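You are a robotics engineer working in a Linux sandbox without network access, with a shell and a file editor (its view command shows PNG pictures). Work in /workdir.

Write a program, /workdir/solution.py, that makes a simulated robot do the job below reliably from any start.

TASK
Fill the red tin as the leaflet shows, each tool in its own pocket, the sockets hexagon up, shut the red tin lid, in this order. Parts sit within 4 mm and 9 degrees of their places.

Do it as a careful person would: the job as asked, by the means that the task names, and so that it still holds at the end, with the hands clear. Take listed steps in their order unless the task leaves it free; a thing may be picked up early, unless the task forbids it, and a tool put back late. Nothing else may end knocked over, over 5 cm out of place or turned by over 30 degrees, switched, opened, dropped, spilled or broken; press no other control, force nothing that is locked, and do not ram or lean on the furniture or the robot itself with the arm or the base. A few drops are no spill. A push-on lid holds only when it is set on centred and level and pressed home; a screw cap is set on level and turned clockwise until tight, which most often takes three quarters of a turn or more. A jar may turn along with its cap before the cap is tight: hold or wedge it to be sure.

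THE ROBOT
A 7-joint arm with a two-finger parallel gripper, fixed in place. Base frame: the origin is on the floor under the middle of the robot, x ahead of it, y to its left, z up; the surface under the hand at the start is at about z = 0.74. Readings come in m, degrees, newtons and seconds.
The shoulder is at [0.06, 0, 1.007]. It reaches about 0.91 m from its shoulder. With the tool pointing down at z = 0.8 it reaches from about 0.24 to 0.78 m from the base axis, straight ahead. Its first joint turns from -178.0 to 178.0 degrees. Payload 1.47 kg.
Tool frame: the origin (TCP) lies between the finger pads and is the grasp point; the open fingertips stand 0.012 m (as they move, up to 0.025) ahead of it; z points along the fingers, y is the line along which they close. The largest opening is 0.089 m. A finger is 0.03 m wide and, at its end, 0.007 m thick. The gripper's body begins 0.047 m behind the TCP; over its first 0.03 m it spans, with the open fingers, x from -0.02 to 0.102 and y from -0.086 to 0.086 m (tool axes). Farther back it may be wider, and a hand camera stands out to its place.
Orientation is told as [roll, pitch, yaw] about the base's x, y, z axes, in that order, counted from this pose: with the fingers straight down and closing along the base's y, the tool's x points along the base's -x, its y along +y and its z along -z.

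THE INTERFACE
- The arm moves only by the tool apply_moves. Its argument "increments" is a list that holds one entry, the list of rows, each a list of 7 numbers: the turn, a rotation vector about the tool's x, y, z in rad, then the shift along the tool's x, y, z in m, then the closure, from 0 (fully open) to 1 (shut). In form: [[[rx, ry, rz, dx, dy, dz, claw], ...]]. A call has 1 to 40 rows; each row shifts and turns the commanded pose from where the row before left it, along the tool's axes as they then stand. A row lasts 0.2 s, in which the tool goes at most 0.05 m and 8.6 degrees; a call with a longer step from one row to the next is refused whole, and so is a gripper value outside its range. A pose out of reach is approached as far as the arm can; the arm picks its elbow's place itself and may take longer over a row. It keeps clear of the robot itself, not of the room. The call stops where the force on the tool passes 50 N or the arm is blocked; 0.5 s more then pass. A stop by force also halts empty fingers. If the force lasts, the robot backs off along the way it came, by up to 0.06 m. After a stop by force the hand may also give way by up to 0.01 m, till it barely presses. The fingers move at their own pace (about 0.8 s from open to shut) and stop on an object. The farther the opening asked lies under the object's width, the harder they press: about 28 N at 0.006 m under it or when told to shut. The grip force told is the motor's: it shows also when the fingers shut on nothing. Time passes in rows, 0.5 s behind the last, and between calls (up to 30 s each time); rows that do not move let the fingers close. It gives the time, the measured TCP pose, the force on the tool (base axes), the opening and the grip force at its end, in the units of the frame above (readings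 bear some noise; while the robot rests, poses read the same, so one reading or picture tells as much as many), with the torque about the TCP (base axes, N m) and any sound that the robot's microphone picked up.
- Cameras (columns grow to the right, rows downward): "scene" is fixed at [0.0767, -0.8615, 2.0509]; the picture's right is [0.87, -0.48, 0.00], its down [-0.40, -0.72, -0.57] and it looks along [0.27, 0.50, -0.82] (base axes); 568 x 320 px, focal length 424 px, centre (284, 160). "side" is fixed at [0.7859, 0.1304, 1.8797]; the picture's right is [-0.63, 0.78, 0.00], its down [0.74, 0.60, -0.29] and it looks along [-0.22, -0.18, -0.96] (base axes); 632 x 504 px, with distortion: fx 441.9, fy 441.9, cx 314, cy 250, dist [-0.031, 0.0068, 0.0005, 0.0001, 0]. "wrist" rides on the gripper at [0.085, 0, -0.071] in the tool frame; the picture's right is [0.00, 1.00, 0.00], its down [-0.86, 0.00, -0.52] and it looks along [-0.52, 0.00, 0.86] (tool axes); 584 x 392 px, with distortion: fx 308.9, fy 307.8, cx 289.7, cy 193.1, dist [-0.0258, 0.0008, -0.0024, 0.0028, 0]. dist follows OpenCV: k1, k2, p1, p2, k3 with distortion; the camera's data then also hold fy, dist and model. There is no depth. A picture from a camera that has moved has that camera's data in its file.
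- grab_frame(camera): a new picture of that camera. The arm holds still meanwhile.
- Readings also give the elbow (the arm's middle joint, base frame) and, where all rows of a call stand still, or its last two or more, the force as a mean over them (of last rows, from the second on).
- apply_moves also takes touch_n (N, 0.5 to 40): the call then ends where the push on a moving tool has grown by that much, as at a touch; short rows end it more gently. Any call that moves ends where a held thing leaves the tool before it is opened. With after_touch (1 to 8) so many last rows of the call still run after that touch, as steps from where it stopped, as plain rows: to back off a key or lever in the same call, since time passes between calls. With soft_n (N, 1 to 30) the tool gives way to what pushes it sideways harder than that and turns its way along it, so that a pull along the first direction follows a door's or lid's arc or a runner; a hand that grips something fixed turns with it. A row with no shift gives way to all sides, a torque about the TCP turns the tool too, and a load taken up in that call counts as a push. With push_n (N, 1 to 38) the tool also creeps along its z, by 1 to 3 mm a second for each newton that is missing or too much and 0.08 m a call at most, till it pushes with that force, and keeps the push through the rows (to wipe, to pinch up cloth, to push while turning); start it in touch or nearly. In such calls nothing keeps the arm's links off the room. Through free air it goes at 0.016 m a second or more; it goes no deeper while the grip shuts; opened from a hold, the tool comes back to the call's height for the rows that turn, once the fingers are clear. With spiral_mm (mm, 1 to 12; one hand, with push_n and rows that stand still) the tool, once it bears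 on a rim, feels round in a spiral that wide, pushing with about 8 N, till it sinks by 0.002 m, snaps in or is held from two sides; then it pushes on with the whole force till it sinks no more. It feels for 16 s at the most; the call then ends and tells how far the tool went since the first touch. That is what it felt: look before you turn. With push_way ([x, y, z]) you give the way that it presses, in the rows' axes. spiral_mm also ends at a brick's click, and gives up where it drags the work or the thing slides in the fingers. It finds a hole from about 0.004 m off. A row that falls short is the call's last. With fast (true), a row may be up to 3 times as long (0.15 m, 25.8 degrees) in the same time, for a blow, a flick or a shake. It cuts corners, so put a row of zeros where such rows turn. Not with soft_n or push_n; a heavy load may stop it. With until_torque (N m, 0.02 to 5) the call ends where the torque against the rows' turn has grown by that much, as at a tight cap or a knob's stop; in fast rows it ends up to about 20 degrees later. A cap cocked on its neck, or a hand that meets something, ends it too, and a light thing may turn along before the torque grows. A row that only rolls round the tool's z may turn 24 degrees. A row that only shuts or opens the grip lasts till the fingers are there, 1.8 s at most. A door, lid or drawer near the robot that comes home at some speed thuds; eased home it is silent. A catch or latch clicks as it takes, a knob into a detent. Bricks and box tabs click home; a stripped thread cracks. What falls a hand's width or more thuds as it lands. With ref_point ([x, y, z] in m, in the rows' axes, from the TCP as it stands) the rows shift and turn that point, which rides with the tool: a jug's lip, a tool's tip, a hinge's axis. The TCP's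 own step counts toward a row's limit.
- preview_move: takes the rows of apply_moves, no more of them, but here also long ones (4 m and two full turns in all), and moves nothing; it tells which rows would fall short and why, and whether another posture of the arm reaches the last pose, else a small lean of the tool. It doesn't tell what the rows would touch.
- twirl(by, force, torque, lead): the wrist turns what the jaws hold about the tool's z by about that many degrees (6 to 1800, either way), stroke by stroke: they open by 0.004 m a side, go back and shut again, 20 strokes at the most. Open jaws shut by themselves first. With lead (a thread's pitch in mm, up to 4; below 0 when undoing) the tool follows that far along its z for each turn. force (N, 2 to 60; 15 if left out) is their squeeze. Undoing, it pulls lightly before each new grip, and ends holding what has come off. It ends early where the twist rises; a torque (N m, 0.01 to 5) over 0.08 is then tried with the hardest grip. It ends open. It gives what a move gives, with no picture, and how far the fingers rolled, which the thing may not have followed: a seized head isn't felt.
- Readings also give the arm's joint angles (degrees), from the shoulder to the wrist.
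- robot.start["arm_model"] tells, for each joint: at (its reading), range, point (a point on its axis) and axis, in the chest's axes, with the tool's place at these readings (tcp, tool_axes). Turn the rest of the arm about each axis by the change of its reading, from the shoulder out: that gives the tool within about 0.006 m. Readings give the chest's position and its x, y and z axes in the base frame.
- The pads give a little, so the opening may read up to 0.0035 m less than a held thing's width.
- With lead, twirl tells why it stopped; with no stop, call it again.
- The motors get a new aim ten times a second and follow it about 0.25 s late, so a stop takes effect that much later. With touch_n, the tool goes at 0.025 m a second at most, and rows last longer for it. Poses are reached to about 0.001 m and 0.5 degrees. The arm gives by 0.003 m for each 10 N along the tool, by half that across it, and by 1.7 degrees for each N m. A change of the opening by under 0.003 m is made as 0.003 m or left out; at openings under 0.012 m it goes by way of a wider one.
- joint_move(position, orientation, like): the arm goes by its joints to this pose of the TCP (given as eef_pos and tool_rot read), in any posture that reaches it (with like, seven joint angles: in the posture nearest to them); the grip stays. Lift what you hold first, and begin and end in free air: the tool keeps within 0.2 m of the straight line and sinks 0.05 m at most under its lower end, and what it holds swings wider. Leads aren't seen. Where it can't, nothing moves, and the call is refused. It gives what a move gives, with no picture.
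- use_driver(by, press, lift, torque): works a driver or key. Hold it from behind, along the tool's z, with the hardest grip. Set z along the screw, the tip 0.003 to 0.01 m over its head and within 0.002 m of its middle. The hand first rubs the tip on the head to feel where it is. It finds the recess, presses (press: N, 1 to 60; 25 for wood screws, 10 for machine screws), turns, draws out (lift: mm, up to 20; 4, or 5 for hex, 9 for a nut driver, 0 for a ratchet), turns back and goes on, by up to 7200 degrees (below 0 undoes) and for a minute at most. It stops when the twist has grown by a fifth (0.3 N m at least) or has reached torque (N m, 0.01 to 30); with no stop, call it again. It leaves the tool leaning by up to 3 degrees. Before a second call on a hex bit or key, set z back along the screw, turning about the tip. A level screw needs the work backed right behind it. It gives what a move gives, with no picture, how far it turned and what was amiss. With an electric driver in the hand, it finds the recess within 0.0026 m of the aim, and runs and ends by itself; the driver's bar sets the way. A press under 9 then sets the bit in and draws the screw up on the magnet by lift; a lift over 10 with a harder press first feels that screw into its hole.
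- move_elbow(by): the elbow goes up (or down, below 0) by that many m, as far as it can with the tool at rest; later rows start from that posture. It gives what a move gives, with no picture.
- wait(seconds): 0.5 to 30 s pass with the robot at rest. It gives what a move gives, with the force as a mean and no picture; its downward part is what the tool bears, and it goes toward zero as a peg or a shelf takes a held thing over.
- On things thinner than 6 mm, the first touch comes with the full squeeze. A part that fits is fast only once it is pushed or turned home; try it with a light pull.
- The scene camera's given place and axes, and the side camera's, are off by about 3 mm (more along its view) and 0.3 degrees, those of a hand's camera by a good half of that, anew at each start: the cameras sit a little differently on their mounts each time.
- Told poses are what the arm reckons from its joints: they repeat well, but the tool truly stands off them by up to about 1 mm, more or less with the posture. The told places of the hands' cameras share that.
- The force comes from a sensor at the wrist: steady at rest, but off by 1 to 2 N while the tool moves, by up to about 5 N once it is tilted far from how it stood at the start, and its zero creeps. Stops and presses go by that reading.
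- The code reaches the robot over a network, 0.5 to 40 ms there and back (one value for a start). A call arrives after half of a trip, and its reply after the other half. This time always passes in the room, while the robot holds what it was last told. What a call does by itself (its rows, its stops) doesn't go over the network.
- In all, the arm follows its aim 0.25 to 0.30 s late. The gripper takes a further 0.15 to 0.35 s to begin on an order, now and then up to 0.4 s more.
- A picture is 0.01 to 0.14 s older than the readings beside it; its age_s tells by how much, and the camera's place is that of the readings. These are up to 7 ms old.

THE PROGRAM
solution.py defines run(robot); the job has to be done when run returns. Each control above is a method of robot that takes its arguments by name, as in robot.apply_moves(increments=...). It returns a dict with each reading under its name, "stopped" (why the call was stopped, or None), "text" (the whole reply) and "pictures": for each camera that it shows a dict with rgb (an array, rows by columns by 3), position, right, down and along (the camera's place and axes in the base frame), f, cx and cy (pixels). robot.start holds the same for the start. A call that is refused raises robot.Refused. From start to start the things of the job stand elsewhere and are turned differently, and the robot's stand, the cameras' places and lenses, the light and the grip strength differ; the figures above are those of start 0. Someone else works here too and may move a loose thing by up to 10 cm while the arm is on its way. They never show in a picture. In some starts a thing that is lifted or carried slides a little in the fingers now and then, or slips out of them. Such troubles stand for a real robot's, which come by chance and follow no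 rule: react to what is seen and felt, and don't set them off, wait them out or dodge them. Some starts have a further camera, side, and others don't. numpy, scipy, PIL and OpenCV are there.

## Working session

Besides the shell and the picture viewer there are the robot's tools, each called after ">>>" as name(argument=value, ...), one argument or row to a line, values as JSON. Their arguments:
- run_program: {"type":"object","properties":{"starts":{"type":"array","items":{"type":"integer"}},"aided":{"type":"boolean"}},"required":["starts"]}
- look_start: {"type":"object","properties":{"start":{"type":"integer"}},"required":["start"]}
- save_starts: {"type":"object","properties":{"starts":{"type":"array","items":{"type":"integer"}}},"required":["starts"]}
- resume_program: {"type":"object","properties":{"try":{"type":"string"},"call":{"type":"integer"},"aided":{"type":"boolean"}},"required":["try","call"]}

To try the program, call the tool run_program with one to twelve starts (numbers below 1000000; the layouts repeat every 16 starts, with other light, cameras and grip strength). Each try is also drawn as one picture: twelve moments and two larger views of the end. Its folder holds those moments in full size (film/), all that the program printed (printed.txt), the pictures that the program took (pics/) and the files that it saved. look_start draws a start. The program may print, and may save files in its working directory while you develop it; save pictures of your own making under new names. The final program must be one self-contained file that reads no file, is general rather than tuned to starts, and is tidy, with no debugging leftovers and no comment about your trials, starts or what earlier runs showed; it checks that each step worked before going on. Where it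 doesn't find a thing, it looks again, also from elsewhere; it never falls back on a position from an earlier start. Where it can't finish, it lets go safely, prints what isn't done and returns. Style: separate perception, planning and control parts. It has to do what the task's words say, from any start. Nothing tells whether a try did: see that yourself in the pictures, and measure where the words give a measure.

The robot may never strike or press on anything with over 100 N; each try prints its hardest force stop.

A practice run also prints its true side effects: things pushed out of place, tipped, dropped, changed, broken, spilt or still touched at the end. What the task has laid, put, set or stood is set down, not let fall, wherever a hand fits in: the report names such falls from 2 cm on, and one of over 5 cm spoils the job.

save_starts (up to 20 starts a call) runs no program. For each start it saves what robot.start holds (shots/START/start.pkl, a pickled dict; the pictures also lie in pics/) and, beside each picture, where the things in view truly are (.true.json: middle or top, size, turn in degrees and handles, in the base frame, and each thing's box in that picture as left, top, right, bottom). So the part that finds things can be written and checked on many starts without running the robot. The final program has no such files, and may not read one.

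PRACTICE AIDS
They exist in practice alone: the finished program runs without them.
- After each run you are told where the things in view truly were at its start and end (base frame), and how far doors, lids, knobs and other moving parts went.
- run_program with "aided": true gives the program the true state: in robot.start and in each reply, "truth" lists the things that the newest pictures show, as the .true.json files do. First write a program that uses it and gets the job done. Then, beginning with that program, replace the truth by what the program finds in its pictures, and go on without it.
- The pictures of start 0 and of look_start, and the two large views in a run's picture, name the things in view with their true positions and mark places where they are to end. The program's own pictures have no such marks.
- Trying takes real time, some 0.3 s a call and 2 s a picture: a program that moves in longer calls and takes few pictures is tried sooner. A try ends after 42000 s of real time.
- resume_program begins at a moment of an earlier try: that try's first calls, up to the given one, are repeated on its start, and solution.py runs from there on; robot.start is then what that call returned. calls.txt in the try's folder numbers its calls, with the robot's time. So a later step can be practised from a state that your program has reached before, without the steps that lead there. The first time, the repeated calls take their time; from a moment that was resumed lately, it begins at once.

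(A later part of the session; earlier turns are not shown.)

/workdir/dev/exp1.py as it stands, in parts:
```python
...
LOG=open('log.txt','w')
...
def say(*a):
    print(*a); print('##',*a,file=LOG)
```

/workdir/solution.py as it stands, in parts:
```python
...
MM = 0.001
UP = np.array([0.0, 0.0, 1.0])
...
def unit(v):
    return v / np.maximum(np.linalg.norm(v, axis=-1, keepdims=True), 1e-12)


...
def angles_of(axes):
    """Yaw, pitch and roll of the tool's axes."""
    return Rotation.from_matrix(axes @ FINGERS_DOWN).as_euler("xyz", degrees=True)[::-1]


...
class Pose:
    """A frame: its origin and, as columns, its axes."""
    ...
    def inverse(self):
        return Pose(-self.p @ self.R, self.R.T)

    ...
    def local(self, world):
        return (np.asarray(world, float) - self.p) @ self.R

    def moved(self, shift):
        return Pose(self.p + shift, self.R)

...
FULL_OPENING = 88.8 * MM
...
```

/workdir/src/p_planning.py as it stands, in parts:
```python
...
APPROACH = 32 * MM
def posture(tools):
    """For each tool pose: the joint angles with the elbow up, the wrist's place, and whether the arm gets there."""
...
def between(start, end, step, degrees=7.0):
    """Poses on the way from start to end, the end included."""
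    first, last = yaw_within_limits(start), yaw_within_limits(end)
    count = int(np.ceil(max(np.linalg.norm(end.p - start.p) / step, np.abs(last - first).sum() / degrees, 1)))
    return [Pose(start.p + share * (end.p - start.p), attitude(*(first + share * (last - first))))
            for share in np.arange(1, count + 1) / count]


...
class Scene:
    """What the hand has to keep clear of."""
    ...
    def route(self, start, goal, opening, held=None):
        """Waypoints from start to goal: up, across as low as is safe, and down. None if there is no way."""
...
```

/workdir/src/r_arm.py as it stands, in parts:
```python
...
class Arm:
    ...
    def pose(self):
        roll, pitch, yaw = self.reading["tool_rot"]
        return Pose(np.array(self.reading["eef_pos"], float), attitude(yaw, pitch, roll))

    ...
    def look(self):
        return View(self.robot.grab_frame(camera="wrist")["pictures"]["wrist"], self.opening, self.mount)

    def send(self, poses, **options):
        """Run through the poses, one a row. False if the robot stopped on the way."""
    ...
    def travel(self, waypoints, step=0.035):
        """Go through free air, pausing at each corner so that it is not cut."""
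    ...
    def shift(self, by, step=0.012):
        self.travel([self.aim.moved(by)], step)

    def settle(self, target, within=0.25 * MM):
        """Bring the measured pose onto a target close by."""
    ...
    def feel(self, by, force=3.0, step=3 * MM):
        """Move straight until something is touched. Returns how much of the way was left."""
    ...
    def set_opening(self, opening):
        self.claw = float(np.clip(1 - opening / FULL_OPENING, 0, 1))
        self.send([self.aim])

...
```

```bash
cd /workdir; cat src/c_views.py
```

```text
# ======================================================================================
# Perception: cameras and the tin
# ======================================================================================

class View:
    """A picture with its camera. `mount` corrects the told place: shift, then rotation vector."""

    def __init__(self, picture, opening=None, mount=np.zeros(6)):
        self.picture, self.opening = picture, opening
        self.rgb = np.asarray(picture["rgb"], np.float32)
        left, _, right = np.linalg.svd(np.column_stack([picture["right"], picture["down"], picture["along"]]))
        self.told = Pose(np.array(picture["position"], float), left @ right)
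        self.camera = self.corrected(mount)
        self.focal = np.array([picture["f"], picture.get("fy", picture["f"])])
        self.centre = np.array([picture["cx"], picture["cy"]])
        self.distortion = np.array(picture.get("dist", np.zeros(5)), float)

    def corrected(self, mount):
        return self.told @ Pose(mount[:3], Rotation.from_rotvec(mount[3:]).as_matrix())

    def project(self, points, camera=None):
        seen = (camera or self.camera).local(points)
        depth = np.maximum(seen[..., 2], 0.005)
        x, y = np.clip(seen[..., 0] / depth, -2, 2), np.clip(seen[..., 1] / depth, -2, 2)
        k1, k2, p1, p2, k3 = self.distortion
        r2 = x * x + y * y
        gain = 1 + r2 * (k1 + r2 * (k2 + r2 * k3))
        bent = np.stack([x * gain + 2 * p1 * x * y + p2 * (r2 + 2 * x * x),
                         y * gain + p1 * (r2 + 2 * y * y) + 2 * p2 * x * y], -1)
        return bent * self.focal + self.centre

    @staticmethod
    def sample(image, pixels):
        """The image's values at the pixels; zero outside it."""
        flat = np.asarray(pixels, np.float32).reshape(-1, 2)
        grid = np.pad(flat, ((0, -len(flat) % 1024), (0, 0))).reshape(-1, 1024, 2)
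        values = cv2.remap(image, grid, None, cv2.INTER_LINEAR).reshape(grid.shape[0] * 1024, -1)
        return values[:len(flat)].reshape(pixels.shape[:-1] + image.shape[2:])

    def at(self, image, points):
        return self.sample(image, self.project(points))

    def cover(self, mask, corners, value=0):
        """Paint the outline of a convex solid into a mask."""
        cv2.fillConvexPoly(mask, cv2.convexHull(np.round(self.project(corners)).astype(np.int32)), value)

    @cached_property
    def free(self):
        """1 where the picture is not hidden by the fingers."""
        mask = np.ones(self.rgb.shape[:2], np.float32)
        if self.opening is not None:
            down = np.cross(CAMERA_LOOKS, (0, 1, 0))
            tool = self.told @ Pose(CAMERA_MOUNT, np.column_stack([(0, 1, 0), down, CAMERA_LOOKS])).inverse()
            tip, gap = fingertip_reach(self.opening), self.opening / 2
            for side, (front, back, inner, outer, half) in product((-1, 1), FINGER_BLOCKS):
                corners = product((-half, half), (side * (gap + inner), side * (gap + outer)), (tip - front, tip - back))
                self.cover(mask, tool.point(list(corners)))
        return cv2.erode(mask, np.ones((5, 5)), borderValue=0)

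    @cached_property
    def rays(self):
        """The line of sight of every pixel."""
        pixels = np.indices(self.rgb.shape[:2], np.float32)[::-1].reshape(2, -1).T
        matrix = np.array([[self.focal[0], 0, self.centre[0]], [0, self.focal[1], self.centre[1]], [0, 0, 1]])
        flat = cv2.undistortPoints(np.ascontiguousarray(pixels)[:, None], matrix, self.distortion)
        return np.dstack([flat.reshape(*self.rgb.shape[:2], 2), np.ones(self.rgb.shape[:2])]) @ self.camera.R.T

    def shows(self, solid):
        return solid.met_by(self.camera.p, self.rays)

    @cached_property
    def tone(self):
        """Per pixel: lightness, warmth (red against blue) and greenness, on a log scale."""
        red, green, blue = np.moveaxis(np.log(cv2.GaussianBlur(self.rgb, (0, 0), 0.7) + 12), -1, 0)
        return np.dstack([(red + green + blue) / 3, red - blue, green - (red + blue) / 2])

    @cached_property
    def brightness(self):
        return self.rgb.max(axis=2)


# A finger as blocks: from and to behind its tip, from and to outside its pad, half width.
FINGER_BLOCKS = np.array([(0, 37, 0, 7.5, 15), (11, 40, 3, 14, 15), (32, 52, 3, 26, 18), (45, 75, 3, 42, 20)]) * MM


def plane_grid(frame, u_range, v_range, step, w=0.0):
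    """Points of a level grid in a frame; rows follow u, columns follow v."""
    u, v = np.meshgrid(np.arange(*u_range, step), np.arange(*v_range, step), indexing="ij")
    return frame.point(np.stack([u, v, np.zeros_like(u) + w], -1))


def foam_pattern(uv):
    """How bright the foam is at these places: dark but for its rings and numbers."""
    from_ring = np.linalg.norm(uv[..., None, :2] - RING_MARKS[:, :2], axis=-1).min(-1)
    on_number = np.all(np.abs(uv[..., None, :2] - NUMBER_MARKS[:, :2]) < (4 * MM, 6 * MM), axis=-1).any(-1)
    return (((from_ring > RING_HOLE) & (from_ring < RING_RADIUS)) + 0.4 * on_number).astype(np.float32)


def find_tin(view):
    """The tin's rough frame from the pattern of its foam, or None."""
    step, radius = 2 * MM, 0.15
    height = NOMINAL_TABLE_Z - TABLE_W
    ground = plane_grid(Pose(np.zeros(3), np.eye(3)), (0.1, 1.05), (-0.9, 0.9), step, height)
    picture = cv2.GaussianBlur(view.at(view.brightness, ground), (0, 0), 1.0)
    picture = np.log(picture + 20)
    flat = plane_grid(Pose(np.zeros(3), np.eye(3)), (-radius, radius), (-radius, radius), step)
    best = (0.0, None)
    for yaw in range(-60, 61, 3):
        local = flat @ turn(UP, yaw)
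        inside = (np.abs(local[..., 1]) < TIN_HALF[1] - 8 * MM) & (np.abs(local[..., 0] - 10 * MM) < 40 * MM)
        pattern = cv2.GaussianBlur(foam_pattern(local), (0, 0), 1.0)
        match = cv2.matchTemplate(picture, pattern, cv2.TM_CCOEFF_NORMED, mask=inside.astype(np.float32))
        match = np.where(np.abs(match) <= 1, match, 0)
        row, column = np.unravel_index(match.argmax(), match.shape)
        if match[row, column] > best[0]:
            best = (match[row, column], Pose(ground[row, column] + (radius, radius, 0), turn(UP, yaw)))
    find_tin.score = best[0]
    return best[1] if best[0] > 0.55 else None


def sight_marks(view, tin, wanted, slack=0):
    """The marks on the foam that a view shows whole: their numbers and their pixels.

    Each mark's window is drawn `slack` times onto the bright spot near it before it is measured.
    """
    offsets = plane_grid(Pose(np.zeros(3), np.eye(3)), (-0.011, 0.0111), (-0.011, 0.0111), 0.25 * MM)
    found, pixels = [], []
    for index in wanted:
        if index < len(NUMBER_MARKS):
            size = np.max(np.abs(offsets[..., :2]) / (6.2 * MM, 9 * MM), axis=-1)
        else:
            size = np.linalg.norm(offsets, axis=-1) / (10.5 * MM)
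        window, border, place = size < 1, (size < 1) & (size > 0.92), MARKS[index]
        for _ in range(slack + 1):
            where = view.project(tin.point(place + offsets))
            patch = view.sample(view.brightness, where)
            dark, bright = np.percentile(patch[window], (25, 97))
            weight = np.clip((patch - dark) / max(bright - dark, 1) - 0.15, 0, 0.7) * window
            place = place + np.tensordot(weight, offsets, 2) / max(weight.sum(), 1e-6)
        whole = view.sample(view.free, where)[window].min() > 0.5 and weight[border].mean() < 0.03
        if whole and bright > 1.35 * dark + 10:
            found.append(index)
            pixels.append(view.project(tin.point(place)))
    return found, np.reshape(pixels, (-1, 2))


def nudged(tin, change):
    return Pose(tin.p + change[:3], turn(UP, np.degrees(change[3])) @ tin.R)


def calibrate(views, tin):
    """The camera's mount and the tin's frame that explain the marks in all views, and the misfit in pixels."""
    mount, misfit = np.zeros(6), np.inf
    doubt = np.array([3 * MM] * 3 + [np.radians(0.3)] * 3)
    for slack in (3, 2, 1):
        views = [View(view.picture, view.opening, mount) for view in views]
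        sightings = [sight_marks(view, tin, range(len(MARKS)), slack) for view in views]
        if sum(len(found) for found, _ in sightings) < 20:
            return mount, tin, np.inf

        def errors(x):
            moved = nudged(tin, x[6:])
            gaps = [view.project(moved.point(MARKS[found]), view.corrected(x[:6])) - pixels
                    for view, (found, pixels) in zip(views, sightings)]
            return np.concatenate([np.concatenate(gaps).ravel(), 0.5 * x[:6] / doubt])

        fit = least_squares(errors, np.r_[mount, np.zeros(4)], x_scale=MM, loss="soft_l1", f_scale=0.5)
        mount, tin, misfit = fit.x[:6], nudged(tin, fit.x[6:]), np.median(np.abs(fit.fun))
    return mount, tin, misfit


def relocate_tin(view, tin, wanted):
    """The tin's frame as this one view sees it, which takes out the arm's own error there."""
    found, pixels = sight_marks(view, tin, wanted, slack=2)
    if len(found) < 2:
        return tin
    doubt = np.array([2 * MM, 2 * MM, 0.7 * MM, np.radians(0.3)])

    def errors(x):
        return np.r_[(view.project(nudged(tin, x).point(MARKS[found])) - pixels).ravel(), 0.3 * x / doubt]

    return nudged(tin, least_squares(errors, np.zeros(4), x_scale=MM, loss="cauchy", f_scale=0.5).x)
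```

```bash
cd /workdir; cat src/p_planning.py src/r_arm.py
```

```text
# ======================================================================================
# Planning: reach, clearance, grips and routes
# ======================================================================================

SHOULDER = np.array([0.06, 0.0, 1.007])
UPPER_ARM, FOREARM = np.array([0.0525, 0.293]), np.array([0.0775, 0.3425])     # offset, length
WRIST_OFFSET, WRIST_LENGTH, LONGEST_SPAN = 0.076, 0.247, 0.640
TRAVEL_W = 26 * MM          # hand and load travel above this level, over all that stands on the board
PICK_ROOM, RELEASE_ROOM = 12 * MM, 4 * MM      # how much wider than a part the fingers open
APPROACH = 32 * MM


def posture(tools):
    """For each tool pose: the joint angles with the elbow up, the wrist's place, and whether the arm gets there."""
    p, R = np.array([t.p for t in tools]), np.array([t.R for t in tools])
    x, z = R[..., 0], R[..., 2]
    hub = p - WRIST_LENGTH * z - SHOULDER
    upper, fore, forearm = np.linalg.norm(UPPER_ARM), np.linalg.norm(FOREARM), unit(hub)
    for _ in range(6):
        side = unit(forearm - dot(forearm, z)[:, None] * z)
        wrist = hub - WRIST_OFFSET * side
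        span, bearing = np.linalg.norm(wrist, axis=1), np.arctan2(wrist[:, 1], wrist[:, 0])
        lean = np.arccos(wrist[:, 2] / span)
        shoulder = lean - np.arccos(np.clip((upper ** 2 + span ** 2 - fore ** 2) / (2 * upper * span), -1, 1))
        slope = lean + np.arccos(np.clip((fore ** 2 + span ** 2 - upper ** 2) / (2 * fore * span), -1, 1))
        shoulder, slope = shoulder - np.arctan2(*UPPER_ARM), slope + np.arctan2(*FOREARM)
        forearm = np.column_stack([np.sin(slope) * np.cos(bearing), np.sin(slope) * np.sin(bearing), np.cos(slope)])
    across, bend = level_normal(wrist), unit(np.cross(forearm, z))
    joints = np.degrees(np.column_stack([
        bearing, shoulder, 0 * span, slope - shoulder,
        np.arctan2(dot(np.cross(across, bend), forearm), dot(across, bend)),
        np.arccos(dot(forearm, z)), np.arctan2(dot(np.cross(side, x), z), dot(side, x))]))
    reached = ((span < LONGEST_SPAN) & (joints[:, 3] < 160) & (np.abs(joints[:, 4]) < 110)
               & (joints[:, 5] > 14) & (np.abs(joints[:, 6]) < 150))
    return joints, wrist + SHOULDER, reached


def yaw_within_limits(tool):
    """The tool's angles, with the yaw counted so that moving between two of them spares the last joint's stop."""
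    yaw, pitch, roll = angles_of(tool.R)
    bearing = np.degrees(np.arctan2(tool.p[1], tool.p[0] - SHOULDER[0]))
    return np.array([bearing + (yaw - bearing) % 360, pitch, roll])


def between(start, end, step, degrees=7.0):
    """Poses on the way from start to end, the end included."""
    first, last = yaw_within_limits(start), yaw_within_limits(end)
    count = int(np.ceil(max(np.linalg.norm(end.p - start.p) / step, np.abs(last - first).sum() / degrees, 1)))
    return [Pose(start.p + share * (end.p - start.p), attitude(*(first + share * (last - first))))
            for share in np.arange(1, count + 1) / count]


def hand_balls(opening):
    """Balls (x, y, z, radius) in the tool's frame that make up the hand."""
    tip, gap = fingertip_reach(opening) / MM, opening / 2 / MM
    finger = [(x, y, 0, 0) for x in np.linspace(-15, 15, 7) for y in (0, 7)]
    finger += [(x, 3.5, back, 3.7) for x in np.linspace(-11.5, 11.5, 5) for back in (4, 9)]
    finger += [(x, 6.5, back, 7) for x in (-8.5, 0, 8.5) for back in (17, 27)]
    finger += [(x, y, back, r) for x in (-6, 6) for y, back, r in ((12, 41, 13), (26, 61, 16))]
    balls = [(x, side * (gap + y), tip - back, r) for x, y, back, r in finger for side in (-1, 1)]
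    balls += [(0, side * y, z, r) for side in (-1, 1) for y, z, r in ((gap / 2 + 30, -65, 22), (20, -100, 38))]
    balls += [(0, 0, -140, 42), (0, 0, -190, 42), (0, 0, -240, 48)]
    balls += [(91, 0, -81, 29), (62, 0, -118, 16)]
    return np.array(balls) * MM


def part_solids(part):
    """Cylinders that make up a part."""
    solids = [Solid.between(part.pose, (a, -r, -r), (b, r, r), round=True) for a, b, r in part.kind.body]
    if part.kind.head:
        place, radius, half = part.kind.head
        drive = part.pose @ Pose(np.array([place, 0, 0]), turn((0, 1, 0), -90))
        solids.append(Solid.between(drive, (-half, -radius, -radius), (21 * MM, radius, radius), round=True))
    return solids


def load_balls(held):
    """Balls in the tool's frame around a held part, whose pose is given in that frame."""
    balls = []
    for solid in part_solids(held):
        length, radius = solid.half[:2]
        inset = max(length - radius / 2, 0)
        for along in np.linspace(-inset, inset, int(length / 0.008) + 2):
            balls.append([*solid.frame.point((along, 0, 0)), radius])
    return np.array(balls)


class Scene:
    """What the hand has to keep clear of."""

    def __init__(self, tin, parts=(), fittings=(), lid_angle=LID_OPEN):
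        self.tin = tin
        (u0, u1, v0, v1), (u, v) = TROUGH, TIN_HALF
        self.floors = [Solid.between(tin, (-1, -1, TABLE_W - 0.1), (1, 1, TABLE_W)), board_solid(tin),
                       Solid.between(tin, (-u, -v, BOARD_W), (u, v, TROUGH_W))]
        self.floors += [Solid.between(tin, (a, c, BOARD_W), (b, d, 0))
                        for a, b, c, d in ((-u, u0, -v, v), (u1, u, -v, v), (-u, u, -v, v0), (-u, u, v1, v))]
        self.floors += [Solid.between(tin, (a, c, BOARD_W), (b, d, RIM_W)) for a, b, c, d in (
            (-u, 2 * MM - u, -v, v), (u - 2 * MM, u, -v, v), (-u, u, -v, 2 * MM - v), (-u, u, v - 2 * MM, v))]
        self.lid = lid_solid(tin, lid_angle)
        self.floors.append(Solid.between(tin, (u - 2 * MM, -v, BOARD_W), (u + 0.02, v, RIM_W + 1.5 * MM)))     # the hinge
        lid_face = Solid.between(lid_frame(tin, lid_angle), (-LID_LENGTH - 0.012, -v - 0.004, -2 * MM), (-0.015, v + 0.004, 0.026))
        self.tall = [lid_face, leaflet_solid(tin).grown(8 * MM),
                     Solid.between(tin, (-1, WALL_V, -1), (1, 1, 1)), Solid.between(tin, (WALL_U, -1, -1), (1, 1, 1))]
        self.things = [solid.grown(1.5 * MM) for solid in [s for part in parts for s in part_solids(part)] + list(fittings)]

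    @staticmethod
    def gap(solids, tools, balls):
        """The least distance between the solids and the balls carried through these tool poses."""
        centres = np.concatenate([tool.point(balls[:, :3]) for tool in tools])
        radii = np.tile(balls[:, 3], len(tools))
        low, high, least = (centres - radii[:, None]).min(0), (centres + radii[:, None]).max(0), 0.02
        for solid in solids:
            extent = np.abs(solid.frame.R) @ solid.half + least
            if np.all(solid.frame.p - extent < high) and np.all(solid.frame.p + extent > low):
                least = min(least, (solid.distance(centres) - radii).min())
        return least

    def room(self, tools, opening):
        """The hand's distance from things in these poses; negative if it touches them or a floor."""
        balls = hand_balls(opening)
        if self.gap(self.floors, tools, balls) < 0.3 * MM:
            return -1.0
        return min(self.gap(self.things, tools, balls), 3 * self.gap(self.tall, tools, balls))

    def passable(self, tools, balls):
        _, wrists, reached = posture(tools)
        wrist_balls = np.column_stack([wrists, np.full(len(wrists), 0.06)])
        return (reached.all() and self.gap(self.tall, tools, balls) > 3 * MM
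                and self.gap(self.tall + self.things, [Pose(np.zeros(3), np.eye(3))], wrist_balls) > 0)

    def route(self, start, goal, opening, held=None):
        """Waypoints from start to goal: up, across as low as is safe, and down. None if there is no way."""
        balls = hand_balls(opening) if held is None else np.vstack([hand_balls(opening), load_balls(held)])
        turning = [start] + between(start, Pose(goal.p, goal.R), step=1.0, degrees=15)
        hang = max(-(balls[:, :3] @ tool.R[2] - balls[:, 3]).min() for tool in turning)
        lowest = self.tin.p[2] + TRAVEL_W + hang
        v_start, v_goal = self.tin.local([start.p, goal.p])[:, 1]

        def front(v, attitude_of):
            return Pose(self.tin.point((-0.05, np.clip(v, -0.3, 0.3), 0)), attitude_of.R)

        middle = (v_start + v_goal) / 2
        detours = ([], [front(middle, turning[len(turning) // 2])],
                   [front(v_start, start), front(v_goal, goal)],
                   [front(v_start, start), front(middle, start), front(middle, goal), front(v_goal, goal)])
        for level, detour in product(lowest + np.array([0, 0.02, 0.05, 0.09, 0.13]), detours):
            ends = [Pose(np.r_[t.p[:2], max(t.p[2], level)], t.R) for t in (start, goal)]
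            height = max(level, min(start.p[2], goal.p[2]))
            stops = [ends[0]] + [Pose(np.r_[t.p[:2], height], t.R) for t in detour] + [ends[1]]
            way = [tool for a, b in zip(stops, stops[1:]) for tool in between(a, b, 0.015, 10)]
            rises = between(start, ends[0], 0.02)[1:] + between(goal, ends[1], 0.02)
            if self.passable(way[1:] + rises, balls):
                return stops + [goal]
        return None

    def lookout(self, target, direction, distance, near):
        """A tool pose close to `near` whose camera sees the target from about that direction, or None."""
        for lean in (1.0, 0.5, 0.0):
            way = unit(lean * direction + (1 - lean) * UP)
            camera = target + distance * way
            if self.lid.met_by(target, way[None])[0]:
                continue
            options = [attitude(yaw, pitch) for yaw in range(0, 360, 15) for pitch in (0, 10, 20, 30, 40)]
            tools = [Pose(camera - R @ CAMERA_MOUNT, R) for R in options]
            sights = np.array([-way @ R for R in options])
            off_centre = angle_between(sights, unit(CAMERA_LOOKS + (0.08, 0, 0)))
            swing = np.array([np.abs(yaw_within_limits(t) - yaw_within_limits(near)).sum() for t in tools])
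            usable = posture(tools)[2] & (off_centre < 24)
            for index in sorted(np.flatnonzero(usable), key=lambda i: off_centre[i] + swing[i] / 5):
                if self.room([tools[index]], FULL_OPENING) > 8 * MM:
                    return tools[index]
        return None

    def free_spots(self, near):
        """Bare places on the table or the board, the nearest first."""
        spots = plane_grid(self.tin, (-0.22, 0.2), (-0.5, 0.5), 0.03).reshape(-1, 3)
        local = self.tin.local(spots)
        around = np.array([floor_level(local[:, :2] + shift) for shift in product((-0.03, 0.03), repeat=2)])
        spots = spots + np.outer(around[0], UP)
        bare = np.min([solid.distance(spots) for solid in self.things + self.tall + [tin_solid(self.tin)]], axis=0) > 0.045
        handy = np.abs(np.linalg.norm(spots[:, :2] - SHOULDER[:2], axis=1) - 0.5) < 0.13
        spots = spots[bare & handy & (np.ptp(around, axis=0) == 0)]
        return spots[np.argsort(np.linalg.norm(spots - near, axis=1))]


def hold(kind, slant, along, beyond):
    """The tool's pose in a part's frame.

    `slant` is 0 for fingers that come along the axis from its upper end and +-90 from the side. The middle
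    of the fingertips lies at `along` on the axis and `beyond` past it.
    """
    sin, cos = np.sin(np.radians(slant)), np.cos(np.radians(slant))
    axes = np.column_stack([(sin, 0, cos), (0, 1, 0), (-cos, 0, sin)])
    return Pose(np.array([along, 0, np.sign(slant) * beyond]) - fingertip_reach(kind.grip_width) * axes[:, 2], axes)


def end_holds(kind):
    """From above on a standing part, the pads' corners staying above the foam when it is seated."""
    foam = kind.sink - kind.half_length
    return [hold(kind, slant, foam + above * MM + PAD_HALF * abs(np.sin(np.radians(slant))), 0)
            for slant in (0, -6, 6, -12, 12, -18, 18) for above in (3, 5)]


def side_holds(kind):
    """From above on a lying part, at several depths."""
    return [hold(kind, side * (90 + lean), kind.grip_at, depth * MM - PAD_HALF * abs(np.sin(np.radians(lean))))
            for depth in (5, 3.5, 2.2) for lean in (0, -6, 6, -12, 12) for side in (-1, 1)
            if depth * MM - PAD_HALF * abs(np.sin(np.radians(lean))) > 1.5 * MM]


def corner_holds(kind):
    """Askew, so that the pads clear the floor both when the part lies and when it stands."""
    return [hold(kind, slant, 2 * MM - kind.half_length + PAD_HALF * abs(np.sin(np.radians(slant))),
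                 kind.radius - 1.5 * MM - PAD_HALF * np.cos(np.radians(slant))) for slant in (-30, 30, -60, 60)]


@dataclass(frozen=True)
class Transfer:
    """Where the tool takes a part, and where it leaves it."""
    pick: Pose
    place: Pose
    goal: Pose
    cost: float


def tool_options(scene, pose, grip, opening, steepest, spins):
    """The workable tool poses for one hold, spun about the part's axis, each with its cost."""
    tools = [pose @ Pose(np.zeros(3), turn((1, 0, 0), spin)) @ grip for spin in spins]
    tools = [tool for tool in tools if angle_between(tool.z, -UP) < steepest]
    options = []
    for tool in tools:
        way = [tool, tool.moved(-tool.z * APPROACH / 2), tool.moved(-tool.z * APPROACH), tool.moved(UP * 0.05)]
        joints, _, reached = posture(way)
        room = scene.room(way[:3], opening) if reached.all() else -1
        if room > 0:
            strain = max(abs(joints[0, 6]) - 110, 0) / 10
            options.append((tool, angle_between(tool.z, -UP) / 3 + max(12 - room / MM, 0) + strain))
    return options


def best_transfer(scene, part, holds, goal, steepest=35):
    """The best way to bring a part to a goal pose with one of these holds, or None."""
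    kind, best = part.kind, None

    def spins(pose):
        if abs(pose.x[2]) > 0.8:
            return np.arange(0, 360, 15) + angles_of(scene.tin.R @ FINGERS_DOWN)[0]
        return np.add.outer([0, 180], [0] if kind.head else [0, -5, 5, -10, 10, -15, 15]).ravel()

    for rank, grip in enumerate(holds):
        picks = tool_options(scene, part.pose, grip, kind.grip_width + PICK_ROOM, steepest, spins(part.pose))
        if not picks:
            continue
        for drop in (0,) if kind.upright else (0, 3 * MM, 5 * MM, 7 * MM):
            places = tool_options(scene, goal.moved(UP * drop), grip, kind.grip_width + RELEASE_ROOM, steepest, spins(goal))
            if places:
                break
        for (pick, pick_cost), (place, place_cost) in product(picks, places):
            yaw, _, roll = np.abs(yaw_within_limits(pick) - yaw_within_limits(place))
            cost = rank / 5 + drop / MM + pick_cost + place_cost + yaw / (3 if kind.family == "bit" else 60) + roll / 3
            if best is None or cost < best.cost:
                best = Transfer(pick, place, goal, cost)
    return best


# ======================================================================================
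# Control: the arm
# ======================================================================================

class Setback(Exception):
    """A step did not work; the job looks again and goes on from what it finds."""


class Arm:
    """Moves the tool through poses in the base frame and keeps track of the commanded pose."""

    def __init__(self, robot):
        self.robot, self.reading = robot, robot.start
        self.aim, self.claw = self.pose, 1 - self.opening / FULL_OPENING
        self.mount = np.zeros(6)

    @property
    def pose(self):
        roll, pitch, yaw = self.reading["tool_rot"]
        return Pose(np.array(self.reading["eef_pos"], float), attitude(yaw, pitch, roll))

    @property
    def opening(self):
        return self.reading["gripper_width"]

    def look(self):
        return View(self.robot.grab_frame(camera="wrist")["pictures"]["wrist"], self.opening, self.mount)

    def send(self, poses, **options):
        """Run through the poses, one a row. False if the robot stopped on the way."""
        rows, last = [], self.aim
        for pose in poses:
            step, last = last.inverse() @ pose, pose
            rows.append([*Rotation.from_matrix(step.R).as_rotvec().tolist(), *step.p.tolist(), float(self.claw)])
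        for first in range(0, len(rows), 40):
            self.reading = self.robot.apply_moves(increments=[rows[first:first + 40]], **options)
            if self.reading["stopped"]:
                self.aim = self.pose
                return False
        off = last.inverse() @ self.pose
        astray = np.linalg.norm(off.p) > 3 * MM or Rotation.from_matrix(off.R).magnitude() > np.radians(1.2)
        self.aim = self.pose if astray else last
        return np.linalg.norm(off.p) < 6 * MM

    def travel(self, waypoints, step=0.035):
        """Go through free air, pausing at each corner so that it is not cut."""
        poses, last = [], self.aim
        for point in waypoints:
            leg = between(last, point, step)
            if np.linalg.norm(point.p - last.p) > 0.2 * MM or not np.allclose(point.R, last.R, atol=1e-3):
                poses += leg + [point]
            last = point
        if not self.send(poses + [last]):
            raise Setback(f"the arm fell short of its way ({self.reading['stopped'] or 'out of reach'})")

    def shift(self, by, step=0.012):
        self.travel([self.aim.moved(by)], step)

    def settle(self, target, within=0.25 * MM):
        """Bring the measured pose onto a target close by."""
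        self.travel([target], 0.012)
        for _ in range(3):
            miss = target.p - self.pose.p
            if np.linalg.norm(miss[:2]) < within:
                break
            self.send([self.aim.moved(miss)] * 2)

    def feel(self, by, force=3.0, step=3 * MM):
        """Move straight until something is touched. Returns how much of the way was left."""
        start, before, way = self.aim, self.pose.p, unit(by)
        if self.send(between(start, start.moved(by), step), touch_n=force):
            return 0.0
        gone = (self.pose.p - before) @ way
        self.aim = start.moved(way * gone)
        return np.linalg.norm(by) - gone

    def set_opening(self, opening):
        self.claw = float(np.clip(1 - opening / FULL_OPENING, 0, 1))
        self.send([self.aim])

    def unwind(self, tool):
        """Go to a pose in free air by the joints, into the plain posture with the elbow up."""
        yaw, pitch, roll = angles_of(tool.R)
        self.reading = self.robot.joint_move(position=tool.p.tolist(), orientation=[roll, pitch, yaw],
                                             like=posture([tool])[0][0].tolist())
        self.aim = self.pose if self.reading["stopped"] else tool
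```

```bash
cd /workdir; cat dev/lib.py dev/exp1.py dev/exp2.py
```

```text
import glob,pickle,os,sys,time
src=''.join(open(f).read() for f in sorted(glob.glob('/workdir/src/[a-y]_*.py')))
open('/tmp/sol_lib.py','w').write(src)
sys.path.insert(0,'/tmp')
from sol_lib import *
import sol_lib as S
np.set_printoptions(precision=2,suppress=True,linewidth=170)
def pic(f): return pickle.load(open(f,'rb'))
def view(f,mount=np.zeros(6)):
    p=pic(f); return View(p,p['width'],mount)
import pickle,sys
NUM={'twenty-two':22,'nineteen':19,'seventeen':17,'fifteen':15,'fourteen':14,'thirteen':13,'twelve':12,'eleven':11,'ten':10}
def kind_of(name):
    w=name.split()
    if 'socket' in name: return next(k for k in SOCKETS if k.size==NUM[w[0]])
    if w[-1]=='bit': return next(k for k in BITS if k.colour==w[0])
    if w[-1]=='ratchet': return RATCHETS[w[0]=='small']
    if w[-1]=='extension': return EXTENSIONS[w[0]=='short']
LOG=open('log.txt','w')
class Spy:
    """Passes calls to the robot, logs them and keeps the truth."""
    def __init__(s,robot):
        s.r=robot; s.start=robot.start; s.Refused=robot.Refused; s.truth={}; s.n=0; s.last=robot.start; s.tag=''; s.take(robot.start); s.calls=0
    def take(s,d):
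        for t in d.get('truth') or []: s.truth[t['name']]=dict(t,seen=s.n)
    def __getattr__(s,name):
        def call(**kw):
            d=getattr(s.r,name)(**kw); s.calls+=1
            if name=='grab_frame':
                s.n+=1; s.take(d); p=dict(d['pictures'][kw['camera']]); p.update(truth=dict(s.truth),n=s.n,width=s.last['gripper_width'],eef_pos=s.last['eef_pos'],tool_rot=s.last['tool_rot'],call=s.calls)
                pickle.dump(p,open(f'{s.n:03d}_{s.tag}.pkl','wb')); print(s.calls,'pic',s.n,s.tag,file=LOG)
            else:
                s.last=d
                extra={k:v for k,v in d.items() if k not in ('stopped','text','time','eef_pos','tool_rot','contact_force','wrist_torque','gripper_width','grip_force','joint angles','elbow','chest position','chest axes','truth','pictures','arm_model') and not k.startswith('joints allow')}
                print(s.calls,name[:5],len(kw.get('increments',[[]])[0]),{k:v for k,v in kw.items() if k not in('increments','position','orientation','like')} or '','t',d['time'],d['eef_pos'],d['tool_rot'],'F',d['contact_force'],'T',d['wrist_torque'],'w',d['gripper_width'],d['grip_force'],np.round(d['joint angles']).astype(int).tolist(),(d['stopped'] or '')[:90],extra or '',file=LOG)
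            LOG.flush()
            return d
        return call
def say(*a):
    print(*a); print('##',*a,file=LOG)
def run(robot):
    np.set_printoptions(precision=1,suppress=True)
    spy=Spy(robot); arm=Arm(spy)
    R=attitude(180,20); arm.unwind(Pose(np.array([0.52,0,1.12]),R)); arm.set_opening(FULL_OPENING)
    spy.tag='over'; tin=find_tin(arm.look())
    views=[]; spy.tag='cal'
    for cam,pitch,yaw in [((0.01,0,0.22),30,180),((-0.015,-0.14,0.18),0,90),((-0.015,-0.02,0.18),0,90),((-0.015,0.04,0.18),0,270),((-0.015,0.16,0.18),0,270)]:
        R=tin.R@attitude(yaw,pitch); goal=Pose(tin.point(cam)-R@CAMERA_MOUNT,R)
        arm.travel(Scene(tin).route(arm.aim,goal,FULL_OPENING)); views.append(arm.look())
    arm.mount,tin,mis=calibrate(views,tin)
    pickle.dump((arm.mount,tin.p,tin.R),open('cal.pickle','wb'))
    fit=[Solid.between(tin,(0.125,0.17,BOARD_W),(0.149,0.35,BOARD_W+0.012))]+[Solid.between(tin,(u-0.004,v-0.013,BOARD_W),(u+0.004,v+0.013,BOARD_W+0.015)) for u,v in ((-.047,-.2),(-.045,-.252),(-.05,-.295),(.04,-.295),(-.031,-.337),(.012,-.337))]
    def known():
        out={}
        for n,t in spy.truth.items():
            k=kind_of(n)
            if k is None: continue
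            y=np.radians(t['yaw'])
            if k.upright: ax=UP if t['tilt']<45 else np.array([np.sin(y),-np.cos(y),0])
            else: ax=np.array([np.cos(y),np.sin(y),0])*(-1 if k.family=='extension' else 1)
            c=np.array(t['centre'],float)
            if k.head: c[2]-=0.0065 if k is RATCHETS[0] else 0.0075
            out[k]=(Part(k,Pose.along(c,ax)),t)
        return out
    def scene(but=None): return Scene(tin,[p for k,(p,t) in known().items() if k is not but],fit)
    def go(goal,opening,held=None,sc=None):
        way=(sc or scene()).route(arm.aim,goal,opening,held)
        if way is None: raise Setback('no route')
        arm.travel(way)
    def peek(target,d,dist):
        t=scene().lookout(target,d,dist,arm.aim)
        if t is None: say('no lookout',target,d); return
        go(t,FULL_OPENING); return arm.look()
    spy.tag='survey'
    for u,v in ((0.13,0.45),(0.13,0.25),(-0.1,0.4),(-0.1,0.2),(-0.1,0),(-0.1,-0.2),(-0.1,-0.4),(0.05,-0.3)):
        peek(tin.point((u,v,TABLE_W)),UP,0.3)
    for k in LEAFLET_ORDER:
      nm=k.name.replace(' ','')[:9]
      for attempt in range(2):
        try:
            if k not in known(): say(nm,'unknown'); break
            part,t=known()[k]
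            if arm.opening<0.08: arm.set_opening(FULL_OPENING)
            spy.tag=nm+'_look'; side=part.pose.y
            odd=t['tilt']>(10 if k.upright else 8)
            angs=(0,180) if not odd and k.upright else (0,180,90,270)
            for a in angs:
                lean=45 if a%180 else 22
                peek(part.pose.p+UP*0.01*part.standing,np.cos(np.radians(lean))*UP+np.sin(np.radians(lean))*(turn(UP,a)@side),0.21 if k.half_length>0.05 else 0.17)
            part,t=known()[k]
            if odd or t['tilt']>10: say(nm,'skip',t['centre'],t['yaw'],t['tilt']); break
            holds=end_holds(k) if k.upright else side_holds(k)
            tr=best_transfer(scene(k),part,holds,tin@k.seat)
            if tr is None: say(nm,'no transfer'); break
            o=k.grip_width+PICK_ROOM; arm.claw=1-o/FULL_OPENING
            go(tr.pick.moved(-tr.pick.z*APPROACH),FULL_OPENING,sc=scene(k))
            spy.tag=nm+'_hover'; arm.look()
            p2=known()[k][0]; d=p2.pose.p-part.pose.p
            if np.linalg.norm(d)>0.003: say(nm,'MOVED',d*1e3); continue
            arm.settle(tr.pick.moved(-tr.pick.z*APPROACH))
            left=arm.feel(tr.pick.z*APPROACH,3,4*MM)
            arm.set_opening(0); w=arm.opening
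            held=Part(k,arm.pose.inverse()@part.pose)
            spy.tag=nm+'_grip'; arm.look()
            arm.shift(UP*0.03)
            go(tr.place.moved(UP*(k.sink+0.008)),w,held,scene(k))
            spy.tag=nm+'_seat'; v=arm.look(); t2=relocate_tin(v,tin,range(15))
            now=arm.pose.local(known()[k][0].pose.p); slid=(now-held.pose.p)*1e3
            tq=arm.reading['wrist_torque']
            dx=tr.place.x*((tr.pick.inverse()@part.pose).p[0]-held.pose.p[0])
            tgt=tr.place.moved(t2.point(k.seat.p)-tin.point(k.seat.p)+dx)
            arm.settle(tgt.moved(UP*(k.sink+0.003)))
            l2=arm.feel(-UP*(k.sink+0.005),3,2*MM)
            if l2>0.008 and k.upright:
                c=arm.aim; got=0
                for i in range(1,20):
                    arm.shift(UP*0.002); a=i*2.4; r=0.0005*np.sqrt(i)
                    arm.settle(Pose(tgt.p+[r*np.cos(a),r*np.sin(a),k.sink+0.002],tgt.R))
                    l3=arm.feel(-UP*(k.sink+0.004),3,2*MM)
                    if l3<0.008: got=i; break
                say('  search',got,np.array([r*np.cos(a),r*np.sin(a)])*1e3)
            arm.set_opening(w+RELEASE_ROOM); arm.shift(UP*0.035)
            spy.tag=nm+'_done'; arm.look(); t=known()[k][1]
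            say(nm,'pick',np.round(angles_of(tr.pick.R)),'place',np.round(angles_of(tr.place.R)),'left %.1f w %.1f'%(left*1e3,w*1e3),'slid',slid,'tin',(t2.p-tin.p)*1e3,'left %.1f'%(l2*1e3),'end',tin.local(t['centre'])*1e3-k.seat.p*1e3,t['yaw'],t['tilt'],tq if not k.upright else '')
            break
        except Setback as e:
            say(nm,'SETBACK',e,'w',arm.opening,'at',arm.pose.p*1e3,'call',spy.calls)
            spy.tag=nm+'_lost'; arm.look()
            if arm.opening>0.004 and arm.claw==1 and 'left' not in str(e): return
            arm.set_opening(0.04); arm.shift(UP*0.06); arm.look(); say('   now',known()[k][1]['centre'],known()[k][1]['tilt'])
```

```bash
cd /workdir; python3 - <<'E'
import re
s=open('src/r_arm.py').read()
a=s.index('        off = last.inverse() @ self.pose'); b=s.index('    def travel(')
s=s[:a]+'''        off = last.inverse() @ self.pose
        if np.linalg.norm(off.p) > 3 * MM or Rotation.from_matrix(off.R).magnitude() > np.radians(1.2):
            self.aim = self.pose
        elif np.linalg.norm(last.p - self.aim.p) > 2 * MM:
            self.aim = last.moved((self.pose.p - last.p) / 2)
        else:
            self.aim = last
        return np.linalg.norm(off.p) < 6 * MM

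'''+s[b:]
a=s.index('    def settle('); b=s.index('    def set_opening(')
s=s[:a]+'''    def feel(self, target, force=3.0, step=3 * MM):
        """Move straight to a pose until something is touched. Returns how much of the way was left."""
        start, way = self.aim, unit(target.p - self.aim.p)
        if self.send(between(start, target, step), touch_n=force):
            return 0.0
        return max((target.p - self.pose.p) @ way, 0.0)

'''+s[b:]
open('src/r_arm.py','w').write(s)

s=open('src/p_planning.py').read()
s=s.replace('''def posture(tools):
    """For each tool pose: the joint angles with the elbow up, the wrist's place, and whether the arm gets there."""''','''def posture(tools, spare=0.0):
    """For each tool pose: the joint angles with the elbow up, the wrist's place, and whether the arm gets there.

    `spare` keeps that many degrees more from the postures in which the arm would swing its elbow aside.
    """''')
s=s.replace('''(joints[:, 3] < 160) & (np.abs(joints[:, 4]) < 110)
               & (joints[:, 5] > 14)''','''(joints[:, 3] < 160 - spare) & (np.abs(joints[:, 4]) < 110 - spare)
               & (joints[:, 5] > 14 + spare)''')
s=s.replace("usable = posture(tools)[2] & (off_centre < 24)","usable = posture(tools, spare=14)[2] & (off_centre < 24)")
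open('src/p_planning.py','w').write(s)

s=open('dev/exp1.py').read()
s=s.replace("    if 'socket' in name:","    if 'leaflet' in name: return None\n    if 'socket' in name:")
open('dev/exp1.py','w').write(s)

s=open('dev/exp2.py').read()
s=s.replace("((0.01,0,0.22),30,180)","((0.0,0,0.22),15,180)")
s=s.replace("        arm.travel(Scene(tin).route(arm.aim,goal,FULL_OPENING)); views.append(arm.look())","""        way=Scene(tin).route(arm.aim,goal,FULL_OPENING)
        if way is None: say('no cal route',cam); continue
        arm.travel(way); views.append(arm.look())""")
s=s.replace("""            arm.settle(tr.pick.moved(-tr.pick.z*APPROACH))
            left=arm.feel(tr.pick.z*APPROACH,3,4*MM)""","""            left=arm.feel(tr.pick,3,4*MM)""")
s=s.replace("""            arm.settle(tgt.moved(UP*(k.sink+0.003)))
            l2=arm.feel(-UP*(k.sink+0.005),3,2*MM)""","""            arm.travel([tgt.moved(UP*(k.sink+0.003))],0.012)
            l2=arm.feel(tgt.moved(-UP*0.002),3,2.5*MM)""")
s=s.replace("""                    arm.shift(UP*0.002); a=i*2.4; r=0.0005*np.sqrt(i)
                    arm.settle(Pose(tgt.p+[r*np.cos(a),r*np.sin(a),k.sink+0.002],tgt.R))
                    l3=arm.feel(-UP*(k.sink+0.004),3,2*MM)""","""                    a=i*2.4; r=0.0005*np.sqrt(i); o=np.array([r*np.cos(a),r*np.sin(a),0])
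                    arm.travel([tgt.moved(o+UP*(k.sink+0.003))],0.012)
                    l3=arm.feel(tgt.moved(o-UP*0.002),3,2.5*MM)""")
s=s.replace("""            say(nm,'pick',np.round(angles_of(tr.pick.R)),'place',np.round(angles_of(tr.place.R)),'left %.1f w %.1f'%(left*1e3,w*1e3),'slid',slid,'tin',(t2.p-tin.p)*1e3,'left %.1f'%(l2*1e3),'end',tin.local(t['centre'])*1e3-k.seat.p*1e3,t['yaw'],t['tilt'],tq if not k.upright else '')""",
"""            print('##',nm,'pick',np.round(angles_of(tr.pick.R)),'place',np.round(angles_of(tr.place.R)),'left %.1f w %.1f'%(left*1e3,w*1e3),'slid',slid,'tin',(t2.p-tin.p)*1e3,'left %.1f'%(l2*1e3),'end',tin.local(t['centre'])*1e3-k.seat.p*1e3,t['yaw'],t['tilt'],tq if not k.upright else '','J3',arm.reading['joint angles'][2],file=LOG)""")
open('dev/exp2.py','w').write(s)
s=open('dev/exp1.py').read()
s=s.replace("    print(*a); print('##',*a,file=LOG)","    print('##',*a,file=LOG); LOG.flush()")
open('dev/exp1.py','w').write(s)
E
cat src/[a-y]_*.py dev/exp1.py dev/exp2.py > solution.py; python3 -m py_compile solution.py
```

```text
(no output)
```

>>> run_program(
  starts=[40,41],
  aided=true,
)

```text
start 40: the program crashed; ended at 465 s after 289 calls; force stops 0; side effects: none; picture: runs/012_start40/film.png
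truly, at the start (base frame, m): twenty-two millimetre chrome socket middle [0.653, 0.114, 0.767], turned -158.0 degrees; nineteen millimetre chrome socket middle [0.421, -0.292, 0.755], turned 82.0 degrees; seventeen millimetre chrome socket middle [0.408, -0.117, 0.755], turned 29.0 degrees; fifteen millimetre chrome socket middle [0.619, -0.023, 0.767], turned -90.0 degrees; fourteen millimetre chrome socket middle [0.491, 0.153, 0.755], turned 25.0 degrees; thirteen millimetre chrome socket middle [0.443, -0.227, 0.755], turned -55.0 degrees; twelve millimetre chrome socket middle [0.734, 0.004, 0.767], turned 149.0 degrees; eleven millimetre chrome socket middle [0.58, -0.049, 0.767], turned -176.0 degrees; ten millimetre chrome socket middle [0.499, 0.035, 0.767], turned -90.0 degrees; red cross bit middle [0.692, -0.017, 0.769], turned -90.0 degrees; yellow hex bit middle [0.692, 0.103, 0.769], turned -90.0 degrees; green star bit middle [0.692, 0.013, 0.769], turned -90.0 degrees; blue flat bit middle [0.692, -0.047, 0.769], turned -90.0 degrees; orange square bit middle [0.692, 0.043, 0.769], turned -90.0 degrees; white triangle bit middle [0.692, 0.073, 0.769], turned -90.0 degrees; large knurled ratchet middle [0.607, -0.412, 0.766], turned -2.0 degrees
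truly, at the end (base frame, m): twenty-two millimetre chrome socket middle [0.613, -0.111, 0.772], turned 172.0 degrees; nineteen millimetre chrome socket middle [0.613, -0.15, 0.772], turned 82.0 degrees; seventeen millimetre chrome socket middle [0.613, -0.185, 0.772], turned 29.0 degrees; fifteen millimetre chrome socket middle [0.614, -0.217, 0.772], turned -60.0 degrees; fourteen millimetre chrome socket middle [0.613, -0.247, 0.772], turned 24.0 degrees; thirteen millimetre chrome socket middle [0.613, -0.277, 0.772], turned -55.0 degrees; twelve millimetre chrome socket middle [0.613, -0.305, 0.772], turned 149.0 degrees; eleven millimetre chrome socket middle [0.614, -0.332, 0.772], turned -176.0 degrees; ten millimetre chrome socket middle [0.613, -0.358, 0.772], turned -90.0 degrees; white triangle bit middle [0.692, 0.073, 0.769], turned -90.0 degrees; large knurled ratchet middle [0.607, -0.412, 0.766], turned -2.0 degrees; small knurled ratchet middle [0.569, -0.484, 0.772], turned 0.0 degrees; long chrome extension middle [0.567, -0.526, 0.765], turned 0.0 degrees; short chrome extension middle [0.447, -0.609, 0.747], turned 168.0 degrees; red tin lid middle [0.703, -0.232, 0.822], turned to 130.0 degrees (shut 0.0, open 130.0); socket set leaflet middle [0.88, 0.152, 0.873], turned -90.0 degrees
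truly, parts that move: red tin lid turns from 0 (shut) to 130 (open) degrees: 130 at the start, 130 to 130 on the way, 130 at the end
Traceback (most recent call last):
  File "solution.py", line 876, in run
    peek(part.pose.p+UP*0.01*part.standing,np.cos(np.radians(lean))*UP+np.sin(np.radians(lean))*(turn(UP,a)@side),0.21 if k.half_length>0.05 else 0.17)
    ~~~~^^^^^^^^^^^^^^^^^^^^^^^^^^^^^^^^^^^^^^^^^^^^^^^^^^^^^^^^^^^^^^^^^^^^^^^^^^^^^^^^^^^^^^^^^^^^^^^^^^^^^^^^^^^^^^^^^^^^^^^^^^^^^^^^^^^^^^^^^^^^^^^
  File "solution.py", line 860, in peek
    go(t,FULL_OPENING); return arm.look()
    ~~^^^^^^^^^^^^^^^^
  File "solution.py", line 856, in go
    arm.travel(way)
    ~~~~~~~~~~^^^^^
  File "solution.py", line 771, in travel
    raise Setback(f"the arm fell short of its way ({self.reading['stopped'] or 'out of reach'})")
<run_path>.Setback: the arm fell short of its way (out of reach)

During handling of the above exception, another exception occurred:

Traceback (most recent call last):
  File "solution.py", line 916, in run
    arm.set_opening(0.04); arm.shift(UP*0.06); arm.look(); say('   now',known()[k][1]['centre'],known()[k][1]['tilt'])
                           ~~~~~~~~~^^^^^^^^^
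  File "solution.py", line 774, in shift
    self.travel([self.aim.moved(by)], step)
    ~~~~~~~~~~~^^^^^^^^^^^^^^^^^^^^^^^^^^^^
  File "solution.py", line 771, in travel
    raise Setback(f"the arm fell short of its way ({self.reading['stopped'] or 'out of reach'})")
<run_path>.Setback: the arm fell short of its way (out of reach)

start 41: the program crashed; ended at 554 s after 342 calls; force stops 0; side effects: none; picture: runs/012_start41/film.png
truly, at the start (base frame, m): twenty-two millimetre chrome socket middle [0.726, 0.247, 0.755], turned 123.0 degrees; nineteen millimetre chrome socket middle [0.534, 0.144, 0.767], turned -84.0 degrees; seventeen millimetre chrome socket middle [0.559, 0.193, 0.767], turned -90.0 degrees; fifteen millimetre chrome socket middle [0.626, 0.039, 0.767], turned -102.0 degrees; fourteen millimetre chrome socket middle [0.458, 0.249, 0.755], turned 169.0 degrees; thirteen millimetre chrome socket middle [0.411, 0.107, 0.755], turned -35.0 degrees; twelve millimetre chrome socket middle [0.583, 0.237, 0.755], turned 147.0 degrees; eleven millimetre chrome socket middle [0.661, 0.084, 0.767], turned -19.0 degrees; ten millimetre chrome socket middle [0.463, 0.286, 0.755], turned -146.0 degrees; red cross bit middle [0.692, 0.083, 0.769], turned -90.0 degrees; yellow hex bit middle [0.692, 0.203, 0.769], turned -90.0 degrees; green star bit middle [0.692, 0.113, 0.769], turned -90.0 degrees; blue flat bit middle [0.692, 0.053, 0.769], turned -90.0 degrees; orange square bit middle [0.692, 0.143, 0.769], turned -90.0 degrees; white triangle bit middle [0.692, 0.173, 0.769], turned -90.0 degrees; large knurled ratchet middle [0.581, -0.332, 0.771], turned 0.0 degrees
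truly, at the end (base frame, m): twenty-two millimetre chrome socket middle [0.613, -0.012, 0.772], turned 123.0 degrees; nineteen millimetre chrome socket middle [0.613, -0.05, 0.772], turned -83.0 degrees; seventeen millimetre chrome socket middle [0.613, -0.084, 0.772], turned -90.0 degrees; fifteen millimetre chrome socket middle [0.613, -0.116, 0.772], turned -117.0 degrees; fourteen millimetre chrome socket middle [0.614, -0.147, 0.772], turned 169.0 degrees; thirteen millimetre chrome socket middle [0.614, -0.176, 0.772], turned -29.0 degrees; twelve millimetre chrome socket middle [0.613, -0.204, 0.772], turned 147.0 degrees; eleven millimetre chrome socket middle [0.614, -0.232, 0.772], turned -108.0 degrees; ten millimetre chrome socket middle [0.613, -0.258, 0.772], turned -161.0 degrees; white triangle bit middle [0.539, -0.258, 0.774], turned -90.0 degrees; large knurled ratchet middle [0.57, -0.089, 0.775], turned -90.0 degrees; small knurled ratchet middle [0.569, -0.384, 0.772], turned 0.0 degrees; long chrome extension middle [0.567, -0.426, 0.765], turned 0.0 degrees; short chrome extension middle [0.443, -0.455, 0.747], turned -86.0 degrees; red tin lid middle [0.703, -0.132, 0.822], turned to 130.0 degrees (shut 0.0, open 130.0); red tin middle [0.555, -0.132, 0.762], turned -90.0 degrees
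truly, parts that move: red tin lid turns from 0 (shut) to 130 (open) degrees: 130 at the start, 130 to 130 on the way, 130 at the end
Traceback (most recent call last):
  File "solution.py", line 876, in run
    peek(part.pose.p+UP*0.01*part.standing,np.cos(np.radians(lean))*UP+np.sin(np.radians(lean))*(turn(UP,a)@side),0.21 if k.half_length>0.05 else 0.17)
    ~~~~^^^^^^^^^^^^^^^^^^^^^^^^^^^^^^^^^^^^^^^^^^^^^^^^^^^^^^^^^^^^^^^^^^^^^^^^^^^^^^^^^^^^^^^^^^^^^^^^^^^^^^^^^^^^^^^^^^^^^^^^^^^^^^^^^^^^^^^^^^^^^^^
  File "solution.py", line 860, in peek
    go(t,FULL_OPENING); return arm.look()
    ~~^^^^^^^^^^^^^^^^
  File "solution.py", line 856, in go
    arm.travel(way)
    ~~~~~~~~~~^^^^^
  File "solution.py", line 771, in travel
    raise Setback(f"the arm fell short of its way ({self.reading['stopped'] or 'out of reach'})")
<run_path>.Setback: the arm fell short of its way (out of reach)

During handling of the above exception, another exception occurred:

Traceback (most recent call last):
  File "solution.py", line 916, in run
    arm.set_opening(0.04); arm.shift(UP*0.06); arm.look(); say('   now',known()[k][1]['centre'],known()[k][1]['tilt'])
                           ~~~~~~~~~^^^^^^^^^
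  File "solution.py", line 774, in shift
    self.travel([self.aim.moved(by)], step)
    ~~~~~~~~~~~^^^^^^^^^^^^^^^^^^^^^^^^^^^^
  File "solution.py", line 771, in travel
    raise Setback(f"the arm fell short of its way ({self.reading['stopped'] or 'out of reach'})")
<run_path>.Setback: the arm fell short of its way (out of reach)
```

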